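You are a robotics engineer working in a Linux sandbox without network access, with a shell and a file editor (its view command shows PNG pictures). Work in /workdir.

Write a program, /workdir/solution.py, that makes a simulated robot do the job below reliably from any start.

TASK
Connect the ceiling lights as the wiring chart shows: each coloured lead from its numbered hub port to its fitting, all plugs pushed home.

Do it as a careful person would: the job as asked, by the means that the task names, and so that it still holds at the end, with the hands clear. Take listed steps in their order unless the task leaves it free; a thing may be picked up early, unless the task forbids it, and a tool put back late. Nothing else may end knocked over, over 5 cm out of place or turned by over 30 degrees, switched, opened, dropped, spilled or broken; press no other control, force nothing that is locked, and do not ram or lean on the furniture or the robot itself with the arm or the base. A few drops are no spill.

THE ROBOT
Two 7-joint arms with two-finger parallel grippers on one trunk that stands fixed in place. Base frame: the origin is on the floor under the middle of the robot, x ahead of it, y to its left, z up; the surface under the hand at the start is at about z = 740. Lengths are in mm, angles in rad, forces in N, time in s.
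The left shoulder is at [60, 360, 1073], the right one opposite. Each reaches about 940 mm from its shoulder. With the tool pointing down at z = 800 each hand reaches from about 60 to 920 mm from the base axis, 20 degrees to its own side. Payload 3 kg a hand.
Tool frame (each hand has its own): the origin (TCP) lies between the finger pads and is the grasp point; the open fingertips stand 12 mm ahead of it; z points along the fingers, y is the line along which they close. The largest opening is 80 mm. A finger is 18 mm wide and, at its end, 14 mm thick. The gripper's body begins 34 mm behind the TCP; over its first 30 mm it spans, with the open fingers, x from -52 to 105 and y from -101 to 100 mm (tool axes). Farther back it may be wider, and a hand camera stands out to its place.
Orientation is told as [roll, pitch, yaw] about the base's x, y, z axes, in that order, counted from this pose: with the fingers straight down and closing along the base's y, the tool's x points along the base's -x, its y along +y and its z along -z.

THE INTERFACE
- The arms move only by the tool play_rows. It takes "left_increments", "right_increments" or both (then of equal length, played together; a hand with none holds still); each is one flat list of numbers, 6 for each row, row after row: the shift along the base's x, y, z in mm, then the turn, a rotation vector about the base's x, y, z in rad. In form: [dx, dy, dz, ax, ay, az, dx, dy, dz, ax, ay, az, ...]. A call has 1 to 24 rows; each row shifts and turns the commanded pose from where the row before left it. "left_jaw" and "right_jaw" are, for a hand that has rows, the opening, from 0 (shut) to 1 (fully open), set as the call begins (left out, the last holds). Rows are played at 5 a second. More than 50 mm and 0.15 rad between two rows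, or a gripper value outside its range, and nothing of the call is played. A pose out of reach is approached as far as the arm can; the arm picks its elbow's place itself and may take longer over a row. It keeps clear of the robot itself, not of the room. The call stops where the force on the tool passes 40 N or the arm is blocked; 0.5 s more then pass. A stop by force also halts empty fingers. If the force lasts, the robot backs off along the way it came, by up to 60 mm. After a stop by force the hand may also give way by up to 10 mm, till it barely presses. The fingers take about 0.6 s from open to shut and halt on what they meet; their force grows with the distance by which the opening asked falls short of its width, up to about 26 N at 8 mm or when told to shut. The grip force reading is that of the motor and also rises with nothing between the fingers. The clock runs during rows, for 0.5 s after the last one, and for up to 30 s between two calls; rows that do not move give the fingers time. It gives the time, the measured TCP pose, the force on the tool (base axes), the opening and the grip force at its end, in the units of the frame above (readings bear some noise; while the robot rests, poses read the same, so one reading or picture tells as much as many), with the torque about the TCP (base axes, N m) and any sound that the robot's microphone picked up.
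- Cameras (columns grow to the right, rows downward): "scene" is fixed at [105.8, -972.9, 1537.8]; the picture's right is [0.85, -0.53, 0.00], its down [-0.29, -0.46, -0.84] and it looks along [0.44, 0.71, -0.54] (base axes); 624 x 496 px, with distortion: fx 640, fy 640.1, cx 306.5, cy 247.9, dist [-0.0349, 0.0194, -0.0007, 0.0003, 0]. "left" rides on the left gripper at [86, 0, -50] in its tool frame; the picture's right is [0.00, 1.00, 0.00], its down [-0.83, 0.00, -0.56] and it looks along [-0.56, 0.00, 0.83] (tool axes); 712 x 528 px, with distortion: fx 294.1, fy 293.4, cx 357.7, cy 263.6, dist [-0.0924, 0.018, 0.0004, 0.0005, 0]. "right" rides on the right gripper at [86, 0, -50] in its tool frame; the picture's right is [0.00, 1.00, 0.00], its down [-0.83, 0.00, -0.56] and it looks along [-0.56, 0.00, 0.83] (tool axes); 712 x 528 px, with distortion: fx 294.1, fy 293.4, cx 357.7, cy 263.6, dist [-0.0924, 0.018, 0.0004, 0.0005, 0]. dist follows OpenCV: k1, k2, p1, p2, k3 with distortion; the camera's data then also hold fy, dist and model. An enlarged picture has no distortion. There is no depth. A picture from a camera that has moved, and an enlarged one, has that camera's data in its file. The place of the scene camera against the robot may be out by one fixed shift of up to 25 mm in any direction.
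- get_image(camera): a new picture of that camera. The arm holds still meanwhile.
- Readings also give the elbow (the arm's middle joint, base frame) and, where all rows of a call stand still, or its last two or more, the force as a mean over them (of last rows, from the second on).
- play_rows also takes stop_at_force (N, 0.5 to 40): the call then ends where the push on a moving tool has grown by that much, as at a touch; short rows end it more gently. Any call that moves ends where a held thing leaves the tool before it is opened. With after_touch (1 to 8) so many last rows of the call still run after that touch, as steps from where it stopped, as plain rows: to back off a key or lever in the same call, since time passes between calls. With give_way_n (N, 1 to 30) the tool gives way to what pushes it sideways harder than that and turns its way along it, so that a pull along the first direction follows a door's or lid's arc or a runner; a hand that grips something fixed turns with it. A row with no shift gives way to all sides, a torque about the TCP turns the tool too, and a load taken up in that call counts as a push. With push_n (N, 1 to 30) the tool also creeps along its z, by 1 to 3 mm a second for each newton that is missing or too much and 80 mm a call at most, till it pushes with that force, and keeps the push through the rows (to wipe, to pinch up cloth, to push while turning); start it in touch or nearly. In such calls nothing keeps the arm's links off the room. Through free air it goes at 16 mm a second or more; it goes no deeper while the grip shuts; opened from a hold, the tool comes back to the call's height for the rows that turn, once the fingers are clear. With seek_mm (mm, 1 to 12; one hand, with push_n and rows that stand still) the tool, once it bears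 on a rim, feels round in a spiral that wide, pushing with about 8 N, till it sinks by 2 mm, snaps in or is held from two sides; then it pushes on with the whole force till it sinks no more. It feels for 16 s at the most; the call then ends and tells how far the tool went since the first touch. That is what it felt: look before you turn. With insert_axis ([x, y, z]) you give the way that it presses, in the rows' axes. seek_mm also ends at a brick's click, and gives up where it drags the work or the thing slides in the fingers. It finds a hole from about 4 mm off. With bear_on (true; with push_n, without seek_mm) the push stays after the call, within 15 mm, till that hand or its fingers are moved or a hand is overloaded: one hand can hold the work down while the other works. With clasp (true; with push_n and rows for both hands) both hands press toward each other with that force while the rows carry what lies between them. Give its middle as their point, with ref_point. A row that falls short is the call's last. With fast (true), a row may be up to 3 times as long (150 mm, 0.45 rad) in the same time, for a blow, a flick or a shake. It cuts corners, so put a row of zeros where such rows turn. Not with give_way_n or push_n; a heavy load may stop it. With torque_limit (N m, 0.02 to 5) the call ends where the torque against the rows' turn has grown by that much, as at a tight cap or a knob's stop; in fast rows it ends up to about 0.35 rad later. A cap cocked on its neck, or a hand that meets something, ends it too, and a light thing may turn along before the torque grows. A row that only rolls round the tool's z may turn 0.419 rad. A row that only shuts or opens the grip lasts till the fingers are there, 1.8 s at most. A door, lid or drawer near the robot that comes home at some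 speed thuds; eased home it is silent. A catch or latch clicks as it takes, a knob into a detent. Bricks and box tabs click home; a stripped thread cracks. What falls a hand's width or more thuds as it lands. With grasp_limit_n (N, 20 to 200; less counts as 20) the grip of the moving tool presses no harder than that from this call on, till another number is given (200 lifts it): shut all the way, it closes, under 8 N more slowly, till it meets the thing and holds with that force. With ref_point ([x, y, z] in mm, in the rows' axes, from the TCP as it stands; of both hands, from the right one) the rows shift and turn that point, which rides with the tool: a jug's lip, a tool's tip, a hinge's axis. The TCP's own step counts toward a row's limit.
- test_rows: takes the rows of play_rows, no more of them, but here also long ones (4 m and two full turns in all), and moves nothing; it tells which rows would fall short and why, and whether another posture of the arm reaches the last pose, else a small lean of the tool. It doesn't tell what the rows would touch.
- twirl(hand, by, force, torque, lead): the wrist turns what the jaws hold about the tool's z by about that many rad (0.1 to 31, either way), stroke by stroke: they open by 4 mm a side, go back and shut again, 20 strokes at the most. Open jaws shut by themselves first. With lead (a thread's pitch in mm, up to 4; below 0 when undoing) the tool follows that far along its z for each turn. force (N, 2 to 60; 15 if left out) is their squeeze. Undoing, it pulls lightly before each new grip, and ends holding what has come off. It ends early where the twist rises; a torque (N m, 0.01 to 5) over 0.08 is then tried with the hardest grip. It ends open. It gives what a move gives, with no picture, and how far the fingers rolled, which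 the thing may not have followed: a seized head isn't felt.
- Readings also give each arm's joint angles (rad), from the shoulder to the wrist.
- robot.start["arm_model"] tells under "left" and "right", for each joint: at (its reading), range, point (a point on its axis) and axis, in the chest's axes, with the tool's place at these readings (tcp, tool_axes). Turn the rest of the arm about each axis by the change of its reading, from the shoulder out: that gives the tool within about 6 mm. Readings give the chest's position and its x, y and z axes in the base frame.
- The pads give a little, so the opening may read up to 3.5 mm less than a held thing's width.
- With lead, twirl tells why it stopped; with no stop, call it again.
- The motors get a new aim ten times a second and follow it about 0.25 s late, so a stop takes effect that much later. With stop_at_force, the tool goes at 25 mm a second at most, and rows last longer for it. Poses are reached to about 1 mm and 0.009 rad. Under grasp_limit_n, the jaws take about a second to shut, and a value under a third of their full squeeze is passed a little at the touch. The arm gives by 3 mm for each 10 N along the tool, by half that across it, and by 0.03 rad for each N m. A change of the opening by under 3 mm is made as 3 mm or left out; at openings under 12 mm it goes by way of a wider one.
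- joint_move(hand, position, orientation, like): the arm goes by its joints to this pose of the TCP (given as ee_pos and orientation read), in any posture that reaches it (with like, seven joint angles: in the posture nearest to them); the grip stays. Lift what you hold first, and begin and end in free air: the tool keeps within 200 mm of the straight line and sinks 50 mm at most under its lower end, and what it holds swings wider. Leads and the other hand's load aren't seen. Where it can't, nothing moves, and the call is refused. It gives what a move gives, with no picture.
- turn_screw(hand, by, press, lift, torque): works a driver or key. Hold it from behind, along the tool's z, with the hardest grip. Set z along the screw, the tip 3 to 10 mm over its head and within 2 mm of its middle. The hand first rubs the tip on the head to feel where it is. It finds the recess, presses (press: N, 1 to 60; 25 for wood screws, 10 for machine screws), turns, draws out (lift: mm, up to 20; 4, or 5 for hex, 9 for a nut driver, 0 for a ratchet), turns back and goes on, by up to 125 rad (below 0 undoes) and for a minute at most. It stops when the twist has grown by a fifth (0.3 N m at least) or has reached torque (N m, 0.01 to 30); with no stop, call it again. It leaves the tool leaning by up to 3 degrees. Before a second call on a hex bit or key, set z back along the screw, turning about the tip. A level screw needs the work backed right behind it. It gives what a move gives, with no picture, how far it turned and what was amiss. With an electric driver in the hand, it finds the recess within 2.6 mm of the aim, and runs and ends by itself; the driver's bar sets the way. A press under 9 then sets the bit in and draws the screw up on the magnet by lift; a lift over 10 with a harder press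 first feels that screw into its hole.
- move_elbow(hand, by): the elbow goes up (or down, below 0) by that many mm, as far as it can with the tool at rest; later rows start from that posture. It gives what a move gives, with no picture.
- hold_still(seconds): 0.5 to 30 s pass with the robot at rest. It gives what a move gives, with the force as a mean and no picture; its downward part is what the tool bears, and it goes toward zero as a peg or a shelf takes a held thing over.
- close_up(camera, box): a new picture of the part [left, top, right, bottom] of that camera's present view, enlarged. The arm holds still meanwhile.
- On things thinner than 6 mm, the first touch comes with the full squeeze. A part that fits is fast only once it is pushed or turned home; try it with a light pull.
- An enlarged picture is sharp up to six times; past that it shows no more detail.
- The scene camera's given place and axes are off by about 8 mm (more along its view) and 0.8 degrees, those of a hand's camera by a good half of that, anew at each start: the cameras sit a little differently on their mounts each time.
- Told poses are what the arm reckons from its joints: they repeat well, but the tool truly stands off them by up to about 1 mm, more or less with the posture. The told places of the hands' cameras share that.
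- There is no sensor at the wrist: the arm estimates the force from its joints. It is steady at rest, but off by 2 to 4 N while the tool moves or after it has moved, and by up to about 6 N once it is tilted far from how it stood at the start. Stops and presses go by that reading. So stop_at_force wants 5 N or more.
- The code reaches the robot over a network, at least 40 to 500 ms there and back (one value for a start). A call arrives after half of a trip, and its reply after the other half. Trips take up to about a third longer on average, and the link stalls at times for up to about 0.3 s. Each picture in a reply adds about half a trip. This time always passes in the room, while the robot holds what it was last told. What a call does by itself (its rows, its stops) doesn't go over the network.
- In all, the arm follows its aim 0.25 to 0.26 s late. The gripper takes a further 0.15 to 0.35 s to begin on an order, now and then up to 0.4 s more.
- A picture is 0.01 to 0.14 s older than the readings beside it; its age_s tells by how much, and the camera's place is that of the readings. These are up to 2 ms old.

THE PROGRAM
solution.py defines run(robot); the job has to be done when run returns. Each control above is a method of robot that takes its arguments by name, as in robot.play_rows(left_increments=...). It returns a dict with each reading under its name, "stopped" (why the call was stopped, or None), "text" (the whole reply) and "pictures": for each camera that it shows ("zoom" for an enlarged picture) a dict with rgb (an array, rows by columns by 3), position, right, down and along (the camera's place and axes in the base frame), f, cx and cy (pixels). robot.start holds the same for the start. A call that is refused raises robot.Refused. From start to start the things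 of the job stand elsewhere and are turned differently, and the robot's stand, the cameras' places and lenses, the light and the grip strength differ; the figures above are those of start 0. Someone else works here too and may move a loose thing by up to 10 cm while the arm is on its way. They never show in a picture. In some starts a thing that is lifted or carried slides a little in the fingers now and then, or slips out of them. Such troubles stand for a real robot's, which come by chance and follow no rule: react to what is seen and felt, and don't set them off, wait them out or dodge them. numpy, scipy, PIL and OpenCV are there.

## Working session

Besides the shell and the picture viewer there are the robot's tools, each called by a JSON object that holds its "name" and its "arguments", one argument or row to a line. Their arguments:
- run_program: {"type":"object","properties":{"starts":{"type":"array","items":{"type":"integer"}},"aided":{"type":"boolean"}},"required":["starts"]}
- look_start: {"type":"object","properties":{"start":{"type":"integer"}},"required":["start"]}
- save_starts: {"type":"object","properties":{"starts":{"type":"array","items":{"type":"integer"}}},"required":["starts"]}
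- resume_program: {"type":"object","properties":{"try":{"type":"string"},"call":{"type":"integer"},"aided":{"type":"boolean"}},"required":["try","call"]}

Start 0 reads:
time: 0.0
left_ee_pos: [601.9, 268.1, 1027.7]
left_orientation: [0.0, 0.0, 0.0]
left_force: [0.0, 0.0, 0.0]
left_wrist_torque: [0.0, 0.0, 0.0]
left_opening: 80.0
left_gripper_force: 0.1
left_joint angles: [0.087, 0.051, 0.082, 2.122, -0.005, 0.969, 0.171]
left_elbow: [157.0, 344.9, 1383.9]
right_ee_pos: [575.5, -246.4, 1003.2]
right_orientation: [-0.001, 0.0, 0.002]
right_force: [0.0, 0.0, 0.0]
right_wrist_torque: [0.0, 0.0, 0.0]
right_opening: 80.0
right_gripper_force: 0.1
right_joint angles: [0.136, 0.021, 0.08, 2.227, -0.003, 0.894, 0.218]
right_elbow: [147.1, -340.9, 1387.1]
chest position: [0.1, -0.0, 1073.0]
chest axes: [[1.0, 0.0, 0.0], [0.0, 1.0, 0.0], [0.0, 0.0, 1.0]]
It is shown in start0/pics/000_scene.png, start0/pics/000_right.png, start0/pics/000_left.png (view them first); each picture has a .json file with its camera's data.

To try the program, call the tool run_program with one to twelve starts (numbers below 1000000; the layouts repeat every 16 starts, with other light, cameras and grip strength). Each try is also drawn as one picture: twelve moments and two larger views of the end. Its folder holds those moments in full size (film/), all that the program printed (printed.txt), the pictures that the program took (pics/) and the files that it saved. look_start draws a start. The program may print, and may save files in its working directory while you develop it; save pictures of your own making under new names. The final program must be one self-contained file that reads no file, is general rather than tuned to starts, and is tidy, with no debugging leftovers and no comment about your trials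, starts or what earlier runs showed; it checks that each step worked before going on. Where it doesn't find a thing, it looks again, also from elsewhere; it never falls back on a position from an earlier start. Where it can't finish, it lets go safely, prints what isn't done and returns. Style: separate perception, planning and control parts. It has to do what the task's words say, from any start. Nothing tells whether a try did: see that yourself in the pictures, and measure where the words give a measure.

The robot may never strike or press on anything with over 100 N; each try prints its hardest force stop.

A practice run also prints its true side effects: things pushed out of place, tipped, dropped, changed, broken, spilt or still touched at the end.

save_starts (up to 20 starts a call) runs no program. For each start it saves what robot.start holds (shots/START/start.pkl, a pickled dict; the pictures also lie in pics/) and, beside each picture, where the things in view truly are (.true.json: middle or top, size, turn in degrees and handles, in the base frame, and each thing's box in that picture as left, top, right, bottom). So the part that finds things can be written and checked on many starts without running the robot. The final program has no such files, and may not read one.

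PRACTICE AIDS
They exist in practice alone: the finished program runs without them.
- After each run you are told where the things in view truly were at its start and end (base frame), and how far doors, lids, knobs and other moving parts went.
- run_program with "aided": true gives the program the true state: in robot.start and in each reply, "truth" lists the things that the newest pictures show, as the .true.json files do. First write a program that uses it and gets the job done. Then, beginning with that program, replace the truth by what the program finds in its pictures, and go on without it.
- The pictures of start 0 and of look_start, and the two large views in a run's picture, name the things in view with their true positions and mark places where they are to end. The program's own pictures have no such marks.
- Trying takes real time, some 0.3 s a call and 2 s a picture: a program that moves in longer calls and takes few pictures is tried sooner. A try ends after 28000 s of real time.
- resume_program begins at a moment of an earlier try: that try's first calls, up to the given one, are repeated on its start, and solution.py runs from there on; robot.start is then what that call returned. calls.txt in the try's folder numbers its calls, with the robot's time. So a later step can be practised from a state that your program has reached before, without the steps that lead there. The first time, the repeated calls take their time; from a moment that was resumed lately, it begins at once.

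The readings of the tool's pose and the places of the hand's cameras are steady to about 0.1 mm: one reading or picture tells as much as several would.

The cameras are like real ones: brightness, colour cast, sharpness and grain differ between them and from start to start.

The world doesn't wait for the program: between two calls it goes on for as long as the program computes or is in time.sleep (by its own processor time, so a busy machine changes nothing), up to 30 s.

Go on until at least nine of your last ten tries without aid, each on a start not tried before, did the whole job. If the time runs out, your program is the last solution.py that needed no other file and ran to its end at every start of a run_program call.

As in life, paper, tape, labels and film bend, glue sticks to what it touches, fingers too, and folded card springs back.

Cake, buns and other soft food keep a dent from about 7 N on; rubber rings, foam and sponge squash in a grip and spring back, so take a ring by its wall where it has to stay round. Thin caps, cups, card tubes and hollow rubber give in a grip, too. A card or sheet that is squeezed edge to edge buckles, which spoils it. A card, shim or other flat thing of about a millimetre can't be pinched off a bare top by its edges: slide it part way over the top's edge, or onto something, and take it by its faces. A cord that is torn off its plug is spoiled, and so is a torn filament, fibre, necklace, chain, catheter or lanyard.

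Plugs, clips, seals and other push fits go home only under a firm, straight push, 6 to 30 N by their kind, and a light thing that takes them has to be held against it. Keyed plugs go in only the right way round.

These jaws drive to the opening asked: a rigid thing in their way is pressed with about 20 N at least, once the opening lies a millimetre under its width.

```bash
cd /workdir && ls -laR . | head -50 && cat start0/pics/*.json
```

```text
.:
total 16
drwxr-xr-x  4 agent agent 4096 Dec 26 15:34 .
drwxr-xr-x 22 root  root  4096 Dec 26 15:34 ..
drwxr-xr-x  2 agent agent 4096 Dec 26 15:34 pics
drwxr-xr-x  3 agent agent 4096 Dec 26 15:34 start0

./pics:
total 8
drwxr-xr-x 2 agent agent 4096 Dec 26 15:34 .
drwxr-xr-x 4 agent agent 4096 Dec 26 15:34 ..

./start0:
total 12
drwxr-xr-x 3 agent agent 4096 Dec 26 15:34 .
drwxr-xr-x 4 agent agent 4096 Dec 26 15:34 ..
drwxr-xr-x 2 agent agent 4096 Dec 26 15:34 pics

./start0/pics:
total 1360
drwxr-xr-x 2 agent agent   4096 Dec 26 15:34 .
drwxr-xr-x 3 agent agent   4096 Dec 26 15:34 ..
-rw-r--r-- 1 agent agent    268 Jan  1  1970 000_left.json
-rw-r--r-- 1 agent agent 442654 Jan  1  1970 000_left.png
-rw-r--r-- 1 agent agent    272 Jan  1  1970 000_right.json
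-rw-r--r-- 1 agent agent 469112 Jan  1  1970 000_right.png
-rw-r--r-- 1 agent agent    276 Jan  1  1970 000_scene.json
-rw-r--r-- 1 agent agent 452356 Jan  1  1970 000_scene.png
{"position": [515.9, 268.6, 1078.2], "right": [-0.0002, 1.0, 0.0003], "down": [0.8265, -0.0, 0.5629], "along": [0.5629, 0.0004, -0.8265], "f": 294.1, "cx": 357.7, "cy": 263.6, "fy": 293.4, "dist": [-0.0924, 0.018, 0.0004, 0.0005, 0], "model": "radial", "age_s": 0.032}{"position": [489.4, -247.1, 1054.5], "right": [-0.0019, 1.0, -0.0007], "down": [0.8269, 0.0019, 0.5623], "along": [0.5623, 0.0004, -0.8269], "f": 294.1, "cx": 357.7, "cy": 263.6, "fy": 293.4, "dist": [-0.0924, 0.018, 0.0004, 0.0005, 0], "model": "radial", "age_s": 0.046}{"position": [105.8, -972.9, 1537.8], "right": [0.8488, -0.5287, 0.0], "down": [-0.2875, -0.4615, -0.8393], "along": [0.4438, 0.7124, -0.5437], "f": 640.0, "cx": 306.5, "cy": 247.9, "fy": 640.1, "dist": [-0.0349, 0.0194, -0.0007, 0.0003, 0], "model": "radial", "age_s": 0.072}
```

View /workdir/start0/pics/000_scene.png

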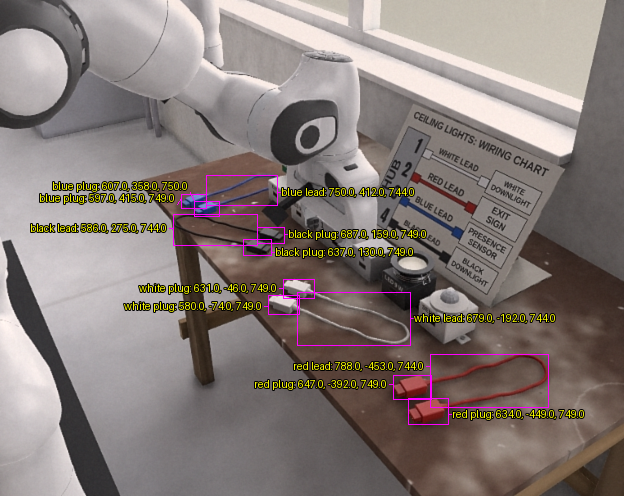

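View /workdir/start0/pics/000_right.png

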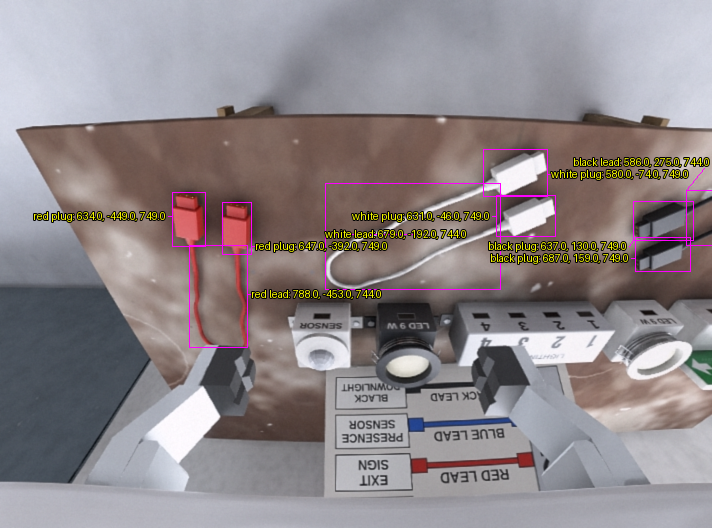

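View /workdir/start0/pics/000_left.png

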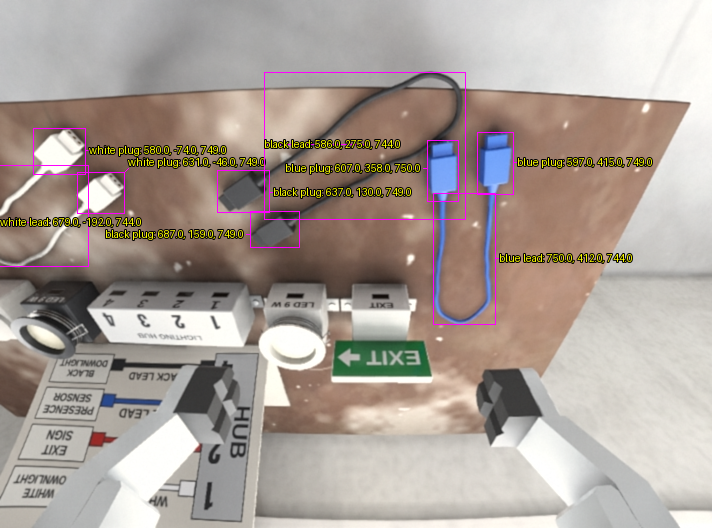

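{"name": "save_starts", "arguments": {
  "starts": [0,1,2,3,4,5,6,7,8,9,10,11,12,13,14,15]
}}

```text
shots/0: start.pkl, pics/000_scene.true.json, pics/000_right.true.json, pics/000_left.true.json
shots/1: start.pkl, pics/000_scene.true.json, pics/000_right.true.json, pics/000_left.true.json
shots/2: start.pkl, pics/000_scene.true.json, pics/000_right.true.json, pics/000_left.true.json
shots/3: start.pkl, pics/000_scene.true.json, pics/000_right.true.json, pics/000_left.true.json
shots/4: start.pkl, pics/000_scene.true.json, pics/000_right.true.json, pics/000_left.true.json
shots/5: start.pkl, pics/000_scene.true.json, pics/000_right.true.json, pics/000_left.true.json
shots/6: start.pkl, pics/000_scene.true.json, pics/000_right.true.json, pics/000_left.true.json
shots/7: start.pkl, pics/000_scene.true.json, pics/000_right.true.json, pics/000_left.true.json
shots/8: start.pkl, pics/000_scene.true.json, pics/000_right.true.json, pics/000_left.true.json
shots/9: start.pkl, pics/000_scene.true.json, pics/000_right.true.json, pics/000_left.true.json
shots/10: start.pkl, pics/000_scene.true.json, pics/000_right.true.json, pics/000_left.true.json
shots/11: start.pkl, pics/000_scene.true.json, pics/000_right.true.json, pics/000_left.true.json
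shots/12: start.pkl, pics/000_scene.true.json, pics/000_right.true.json, pics/000_left.true.json
shots/13: start.pkl, pics/000_scene.true.json, pics/000_right.true.json, pics/000_left.true.json
shots/14: start.pkl, pics/000_scene.true.json, pics/000_right.true.json, pics/000_left.true.json
shots/15: start.pkl, pics/000_scene.true.json, pics/000_right.true.json, pics/000_left.true.json
```

```bash
cd /workdir && ls -R . | head -80; nproc; free -g; python3 -c "import cv2, scipy, numpy, sys; print(cv2.__version__, scipy.__version__, numpy.__version__, sys.version)"; pip list 2>/dev/null
```

```text
.:
pics
shots
start0

./pics:

./shots:
0
1
10
11
12
13
14
15
2
3
4
5
6
7
8
9

./shots/0:
pics
start.pkl

./shots/0/pics:
000_left.json
000_left.png
000_left.true.json
000_right.json
000_right.png
000_right.true.json
000_scene.json
000_scene.png
000_scene.true.json

./shots/1:
pics
start.pkl

./shots/1/pics:
000_left.json
000_left.png
000_left.true.json
000_right.json
000_right.png
000_right.true.json
000_scene.json
000_scene.png
000_scene.true.json

./shots/10:
pics
start.pkl

./shots/10/pics:
000_left.json
000_left.png
000_left.true.json
000_right.json
000_right.png
000_right.true.json
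000_scene.json
000_scene.png
000_scene.true.json

./shots/11:
pics
start.pkl

./shots/11/pics:
000_left.json
000_left.png
000_left.true.json
000_right.json
000_right.png
2
               total        used        free      shared  buff/cache   available
Mem:               3           0           3           0           0           3
Swap:              0           0           0
4.12.0 1.16.1 2.3.5 3.13.15 (main, Aug  5 2026, 12:25:43) [GCC 15.3.0]
```

```bash
cd /workdir && cat shots/0/pics/000_left.true.json; echo; cat shots/0/pics/000_scene.true.json; echo; python3 -c "
import pickle
d=pickle.load(open('shots/0/start.pkl','rb'))
for k,v in d.items():
    if k=='pictures':
        for c,p in v.items():
            print(c,{kk:(vv if kk!='rgb' else vv.shape) for kk,vv in p.items()})
    else: print(k,v)
"
```

```text
{"time_s": 0.0, "things": [{"name": "white lead", "centre": [679.0, -192.0, 744.0], "corners": [[649.0, -78.0, 749.0], [598.0, -106.0, 749.0], [701.0, -285.0, 743.0], [743.0, -267.0, 743.0]], "top_z": 749.0, "box": [-6, 165, 88, 266]}, {"name": "white plug", "centre": [631.0, -46.0, 749.0], "size": [28.0, 18.0, 53.0], "yaw": 29.0, "tilt": 90, "foot_top_z": [740.0, 758.0], "box": [77, 172, 124, 213]}, {"name": "white plug", "centre": [580.0, -74.0, 749.0], "size": [28.0, 18.0, 53.0], "yaw": 29.0, "tilt": 90, "foot_top_z": [740.0, 758.0], "box": [33, 128, 85, 174]}, {"name": "red lead", "centre": [788.0, -453.0, 744.0], "corners": [[682.0, -400.0, 749.0], [670.0, -457.0, 749.0], [870.0, -494.0, 743.0], [885.0, -448.0, 743.0]], "top_z": 749.0}, {"name": "red plug", "centre": [647.0, -392.0, 749.0], "size": [28.0, 18.0, 53.0], "yaw": 77.0, "tilt": 90, "foot_top_z": [740.0, 758.0]}, {"name": "red plug", "centre": [634.0, -449.0, 749.0], "size": [28.0, 18.0, 53.0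], "yaw": 77.0, "tilt": 90, "foot_top_z": [740.0, 758.0]}, {"name": "blue lead", "centre": [750.0, 412.0, 744.0], "corners": [[835.0, 449.0, 743.0], [633.0, 422.0, 749.0], [643.0, 364.0, 749.0], [840.0, 406.0, 743.0]], "top_z": 749.0, "box": [433, 193, 495, 324]}, {"name": "blue plug", "centre": [597.0, 415.0, 749.0], "size": [28.0, 18.0, 53.0], "yaw": 100.0, "tilt": 90, "foot_top_z": [740.0, 758.0], "box": [477, 132, 513, 194]}, {"name": "blue plug", "centre": [607.0, 358.0, 750.0], "size": [28.0, 18.0, 53.0], "yaw": 100.0, "tilt": 91, "foot_top_z": [740.0, 759.0], "box": [427, 140, 458, 201]}, {"name": "black lead", "centre": [586.0, 275.0, 744.0], "corners": [[554.0, 369.0, 743.0], [520.0, 347.0, 743.0], [619.0, 161.0, 749.0], [669.0, 191.0, 749.0]], "top_z": 749.0, "box": [264, 72, 465, 219]}, {"name": "black plug", "centre": [637.0, 130.0, 749.0], "size": [28.0, 18.0, 53.0], "yaw": -149.0, "tilt": 90, "foot_top_z": [740.0, 758.0], "box": [217, 170, 269, 212]}, {"name": "black plug", "centre": [687.0, 159.0, 749.0], "size": [28.0, 18.0, 53.0], "yaw": -149.0, "tilt": 90, "foot_top_z": [740.0, 758.0], "box": [250, 211, 299, 247]}]}
{"time_s": 0.0, "things": [{"name": "white lead", "centre": [679.0, -192.0, 744.0], "corners": [[649.0, -78.0, 749.0], [598.0, -106.0, 749.0], [701.0, -285.0, 743.0], [743.0, -267.0, 743.0]], "top_z": 749.0, "box": [297, 292, 410, 345]}, {"name": "white plug", "centre": [631.0, -46.0, 749.0], "size": [28.0, 18.0, 53.0], "yaw": 29.0, "tilt": 90, "foot_top_z": [740.0, 758.0], "box": [283, 279, 314, 298]}, {"name": "white plug", "centre": [580.0, -74.0, 749.0], "size": [28.0, 18.0, 53.0], "yaw": 29.0, "tilt": 90, "foot_top_z": [740.0, 758.0], "box": [268, 295, 299, 314]}, {"name": "red lead", "centre": [788.0, -453.0, 744.0], "corners": [[682.0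, -400.0, 749.0], [670.0, -457.0, 749.0], [870.0, -494.0, 743.0], [885.0, -448.0, 743.0]], "top_z": 749.0, "box": [430, 354, 548, 407]}, {"name": "red plug", "centre": [647.0, -392.0, 749.0], "size": [28.0, 18.0, 53.0], "yaw": 77.0, "tilt": 90, "foot_top_z": [740.0, 758.0], "box": [393, 375, 431, 399]}, {"name": "red plug", "centre": [634.0, -449.0, 749.0], "size": [28.0, 18.0, 53.0], "yaw": 77.0, "tilt": 90, "foot_top_z": [740.0, 758.0], "box": [408, 398, 448, 424]}, {"name": "blue lead", "centre": [750.0, 412.0, 744.0], "corners": [[835.0, 449.0, 743.0], [633.0, 422.0, 749.0], [643.0, 364.0, 749.0], [840.0, 406.0, 743.0]], "top_z": 749.0, "box": [206, 175, 277, 205]}, {"name": "blue plug", "centre": [597.0, 415.0, 749.0], "size": [28.0, 18.0, 53.0], "yaw": 100.0, "tilt": 90, "foot_top_z": [740.0, 758.0], "box": [181, 194, 206, 208]}, {"name": "blue plug", "centre": [607.0, 358.0, 750.0], "size": [28.0, 18.0, 53.0], "yaw": 100.0, "tilt": 91, "foot_top_z": [740.0, 759.0], "box": [194, 201, 219, 216]}, {"name": "black lead", "centre": [586.0, 275.0, 744.0], "corners": [[554.0, 369.0, 743.0], [520.0, 347.0, 743.0], [619.0, 161.0, 749.0], [669.0, 191.0, 749.0]], "top_z": 749.0, "box": [173, 214, 257, 245]}, {"name": "black plug", "centre": [637.0, 130.0, 749.0], "size": [28.0, 18.0, 53.0], "yaw": -149.0, "tilt": 90, "foot_top_z": [740.0, 758.0], "box": [243, 239, 271, 255]}, {"name": "black plug", "centre": [687.0, 159.0, 749.0], "size": [28.0, 18.0, 53.0], "yaw": -149.0, "tilt": 90, "foot_top_z": [740.0, 758.0], "box": [257, 227, 284, 243]}]}
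stopped None
text time: 0.0
left_ee_pos: [601.9, 268.1, 1027.7]
left_orientation: [0.0, 0.0, 0.0]
left_force: [0.0, 0.0, 0.0]
left_wrist_torque: [0.0, 0.0, 0.0]
left_opening: 80.0
left_gripper_force: 0.1
left_joint angles: [0.087, 0.051, 0.082, 2.122, -0.005, 0.969, 0.171]
left_elbow: [157.0, 344.9, 1383.9]
right_ee_pos: [575.5, -246.4, 1003.2]
right_orientation: [-0.001, 0.0, 0.002]
right_force: [0.0, 0.0, 0.0]
right_wrist_torque: [0.0, 0.0, 0.0]
right_opening: 80.0
right_gripper_force: 0.1
right_joint angles: [0.136, 0.021, 0.08, 2.227, -0.003, 0.894, 0.218]
right_elbow: [147.1, -340.9, 1387.1]
chest position: [0.1, -0.0, 1073.0]
chest axes: [[1.0, 0.0, 0.0], [0.0, 1.0, 0.0], [0.0, 0.0, 1.0]]
time 0.0
left_ee_pos [601.9, 268.1, 1027.7]
left_orientation [0.0, 0.0, 0.0]
left_force [0.0, 0.0, 0.0]
left_wrist_torque [0.0, 0.0, 0.0]
left_opening 80.0
left_gripper_force 0.1
left_joint angles [0.087, 0.051, 0.082, 2.122, -0.005, 0.969, 0.171]
left_elbow [157.0, 344.9, 1383.9]
right_ee_pos [575.5, -246.4, 1003.2]
right_orientation [-0.001, 0.0, 0.002]
right_force [0.0, 0.0, 0.0]
right_wrist_torque [0.0, 0.0, 0.0]
right_opening 80.0
right_gripper_force 0.1
right_joint angles [0.136, 0.021, 0.08, 2.227, -0.003, 0.894, 0.218]
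right_elbow [147.1, -340.9, 1387.1]
chest position [0.1, -0.0, 1073.0]
chest axes [[1.0, 0.0, 0.0], [0.0, 1.0, 0.0], [0.0, 0.0, 1.0]]
scene {'position': array([ 105.8, -972.9, 1537.8]), 'right': array([ 0.8488, -0.5287,  0.    ]), 'down': array([-0.2875, -0.4615, -0.8393]), 'along': array([ 0.4438,  0.7124, -0.5437]), 'f': 640.0, 'cx': 306.5, 'cy': 247.9, 'fy': 640.1, 'dist': array([-0.0349,  0.0194, -0.0007,  0.0003,  0.    ]), 'model': 'radial', 'age_s': 0.072, 'rgb': (496, 624, 3)}
right {'position': array([ 489.4, -247.1, 1054.5]), 'right': array([-1.9e-03,  1.0e+00, -7.0e-04]), 'down': array([0.8269, 0.0019, 0.5623]), 'along': array([ 5.623e-01,  4.000e-04, -8.269e-01]), 'f': 294.1, 'cx': 357.7, 'cy': 263.6, 'fy': 293.4, 'dist': array([-0.0924,  0.018 ,  0.0004,  0.0005,  0.    ]), 'model': 'radial', 'age_s': 0.046, 'rgb': (528, 712, 3)}
left {'position': array([ 515.9,  268.6, 1078.2]), 'right': array([-2.e-04,  1.e+00,  3.e-04]), 'down': array([ 0.8265, -0.    ,  0.5629]), 'along': array([ 5.629e-01,  4.000e-04, -8.265e-01]), 'f': 294.1, 'cx': 357.7, 'cy': 263.6, 'fy': 293.4, 'dist': array([-0.0924,  0.018 ,  0.0004,  0.0005,  0.    ]), 'model': 'radial', 'age_s': 0.032, 'rgb': (528, 712, 3)}
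arm_model {'left': {'at': [0.08674, 0.05114, 0.08203, 2.12232, -0.00524, 0.96831, 0.17139], 'range': [[-2.86234, 2.86234], [-1.72788, 1.72788], [-2.86234, 2.86234], [0.10472, 3.03687], [-2.86234, 2.86234], [-0.57596, 3.12414], [-3.64774, 2.07694]], 'point': [[60.0, 360.0, 0.0], [60.0, 360.0, 0.0], [76.1, 358.6, 315.6], [157.3, 344.8, 311.4], [515.2, 283.2, 161.8], [515.2, 283.2, 161.8], [601.9, 268.2, 54.8]], 'axis': [[0.0, 0.0, -1.0], [0.0866, 0.9962, 0.0], [-0.0509, 0.0044, -0.9987], [0.1678, 0.9858, -0.0042], [-0.8119, 0.1406, 0.5666], [0.1708, 0.9853, 0.0002], [-0.0002, -0.0002, 1.0]], 'slides': [False, False, False, False, False, False, False], 'tcp': [601.9, 268.2, -45.2], 'tool_axes': [[-1.0, 0.0002, -0.0002], [0.0002, 1.0, 0.0002], [0.0002, 0.0002, -1.0]]}, 'right': {'at': [0.13614, 0.02164, 0.08116, 2.22791, -0.00332, 0.89291, 0.21799], 'range': [[-2.86234, 2.86234], [-1.72788, 1.72788], [-2.86234, 2.86234], [0.10472, 3.03687], [-2.86234, 2.86234], [-0.57596, 3.12414], [-3.64774, 2.07694]], 'point': [[60.0, -360.0, 0.0], [60.0, -360.0, 0.0], [66.8, -359.1, 315.9], [147.3, -341.3, 314.2], [489.7, -265.4, 137.3], [489.7, -265.4, 137.3], [575.5, -246.4, 30.3]], 'axis': [[0.0, 0.0, 1.0], [-0.1357, 0.9908, 0.0], [0.0214, 0.0029, 0.9998], [-0.2155, 0.9765, 0.0017], [0.7599, 0.1688, -0.6277], [-0.2175, 0.9761, -0.0009], [-0.0005, -0.001, -1.0]], 'slides': [False, False, False, False, False, False, False], 'tcp': [575.5, -246.5, -69.7], 'tool_axes': [[-1.0, -0.0013, 0.0005], [-0.0013, 1.0, -0.001], [-0.0005, -0.001, -1.0]]}}
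```

```bash
cd /workdir && mkdir -p v && python3 -c "
from PIL import Image
for cam in ['scene','left','right']:
  for g in range(4):
    ims=[Image.open(f'shots/{i}/pics/000_{cam}.png') for i in range(g*4,g*4+4)]
    w=max(i.size[0] for i in ims);h=max(i.size[1] for i in ims)
    o=Image.new('RGB',(2*w,2*h))
    for k,i in enumerate(ims): o.paste(i,((k%2)*w,(k//2)*h))
    o.save(f'v/{cam}{g}.png')
    print([i.size for i in ims])
"
```

```text
[(624, 496), (624, 496), (624, 496), (624, 496)]
[(624, 496), (624, 496), (624, 496), (624, 496)]
[(624, 496), (624, 496), (624, 496), (624, 496)]
[(624, 496), (624, 496), (624, 496), (624, 496)]
[(712, 528), (712, 528), (712, 528), (712, 528)]
[(712, 528), (712, 528), (712, 528), (712, 528)]
[(712, 528), (712, 528), (712, 528), (712, 528)]
[(712, 528), (712, 528), (712, 528), (712, 528)]
[(712, 528), (712, 528), (712, 528), (712, 528)]
[(712, 528), (712, 528), (712, 528), (712, 528)]
[(712, 528), (712, 528), (712, 528), (712, 528)]
[(712, 528), (712, 528), (712, 528), (712, 528)]
```

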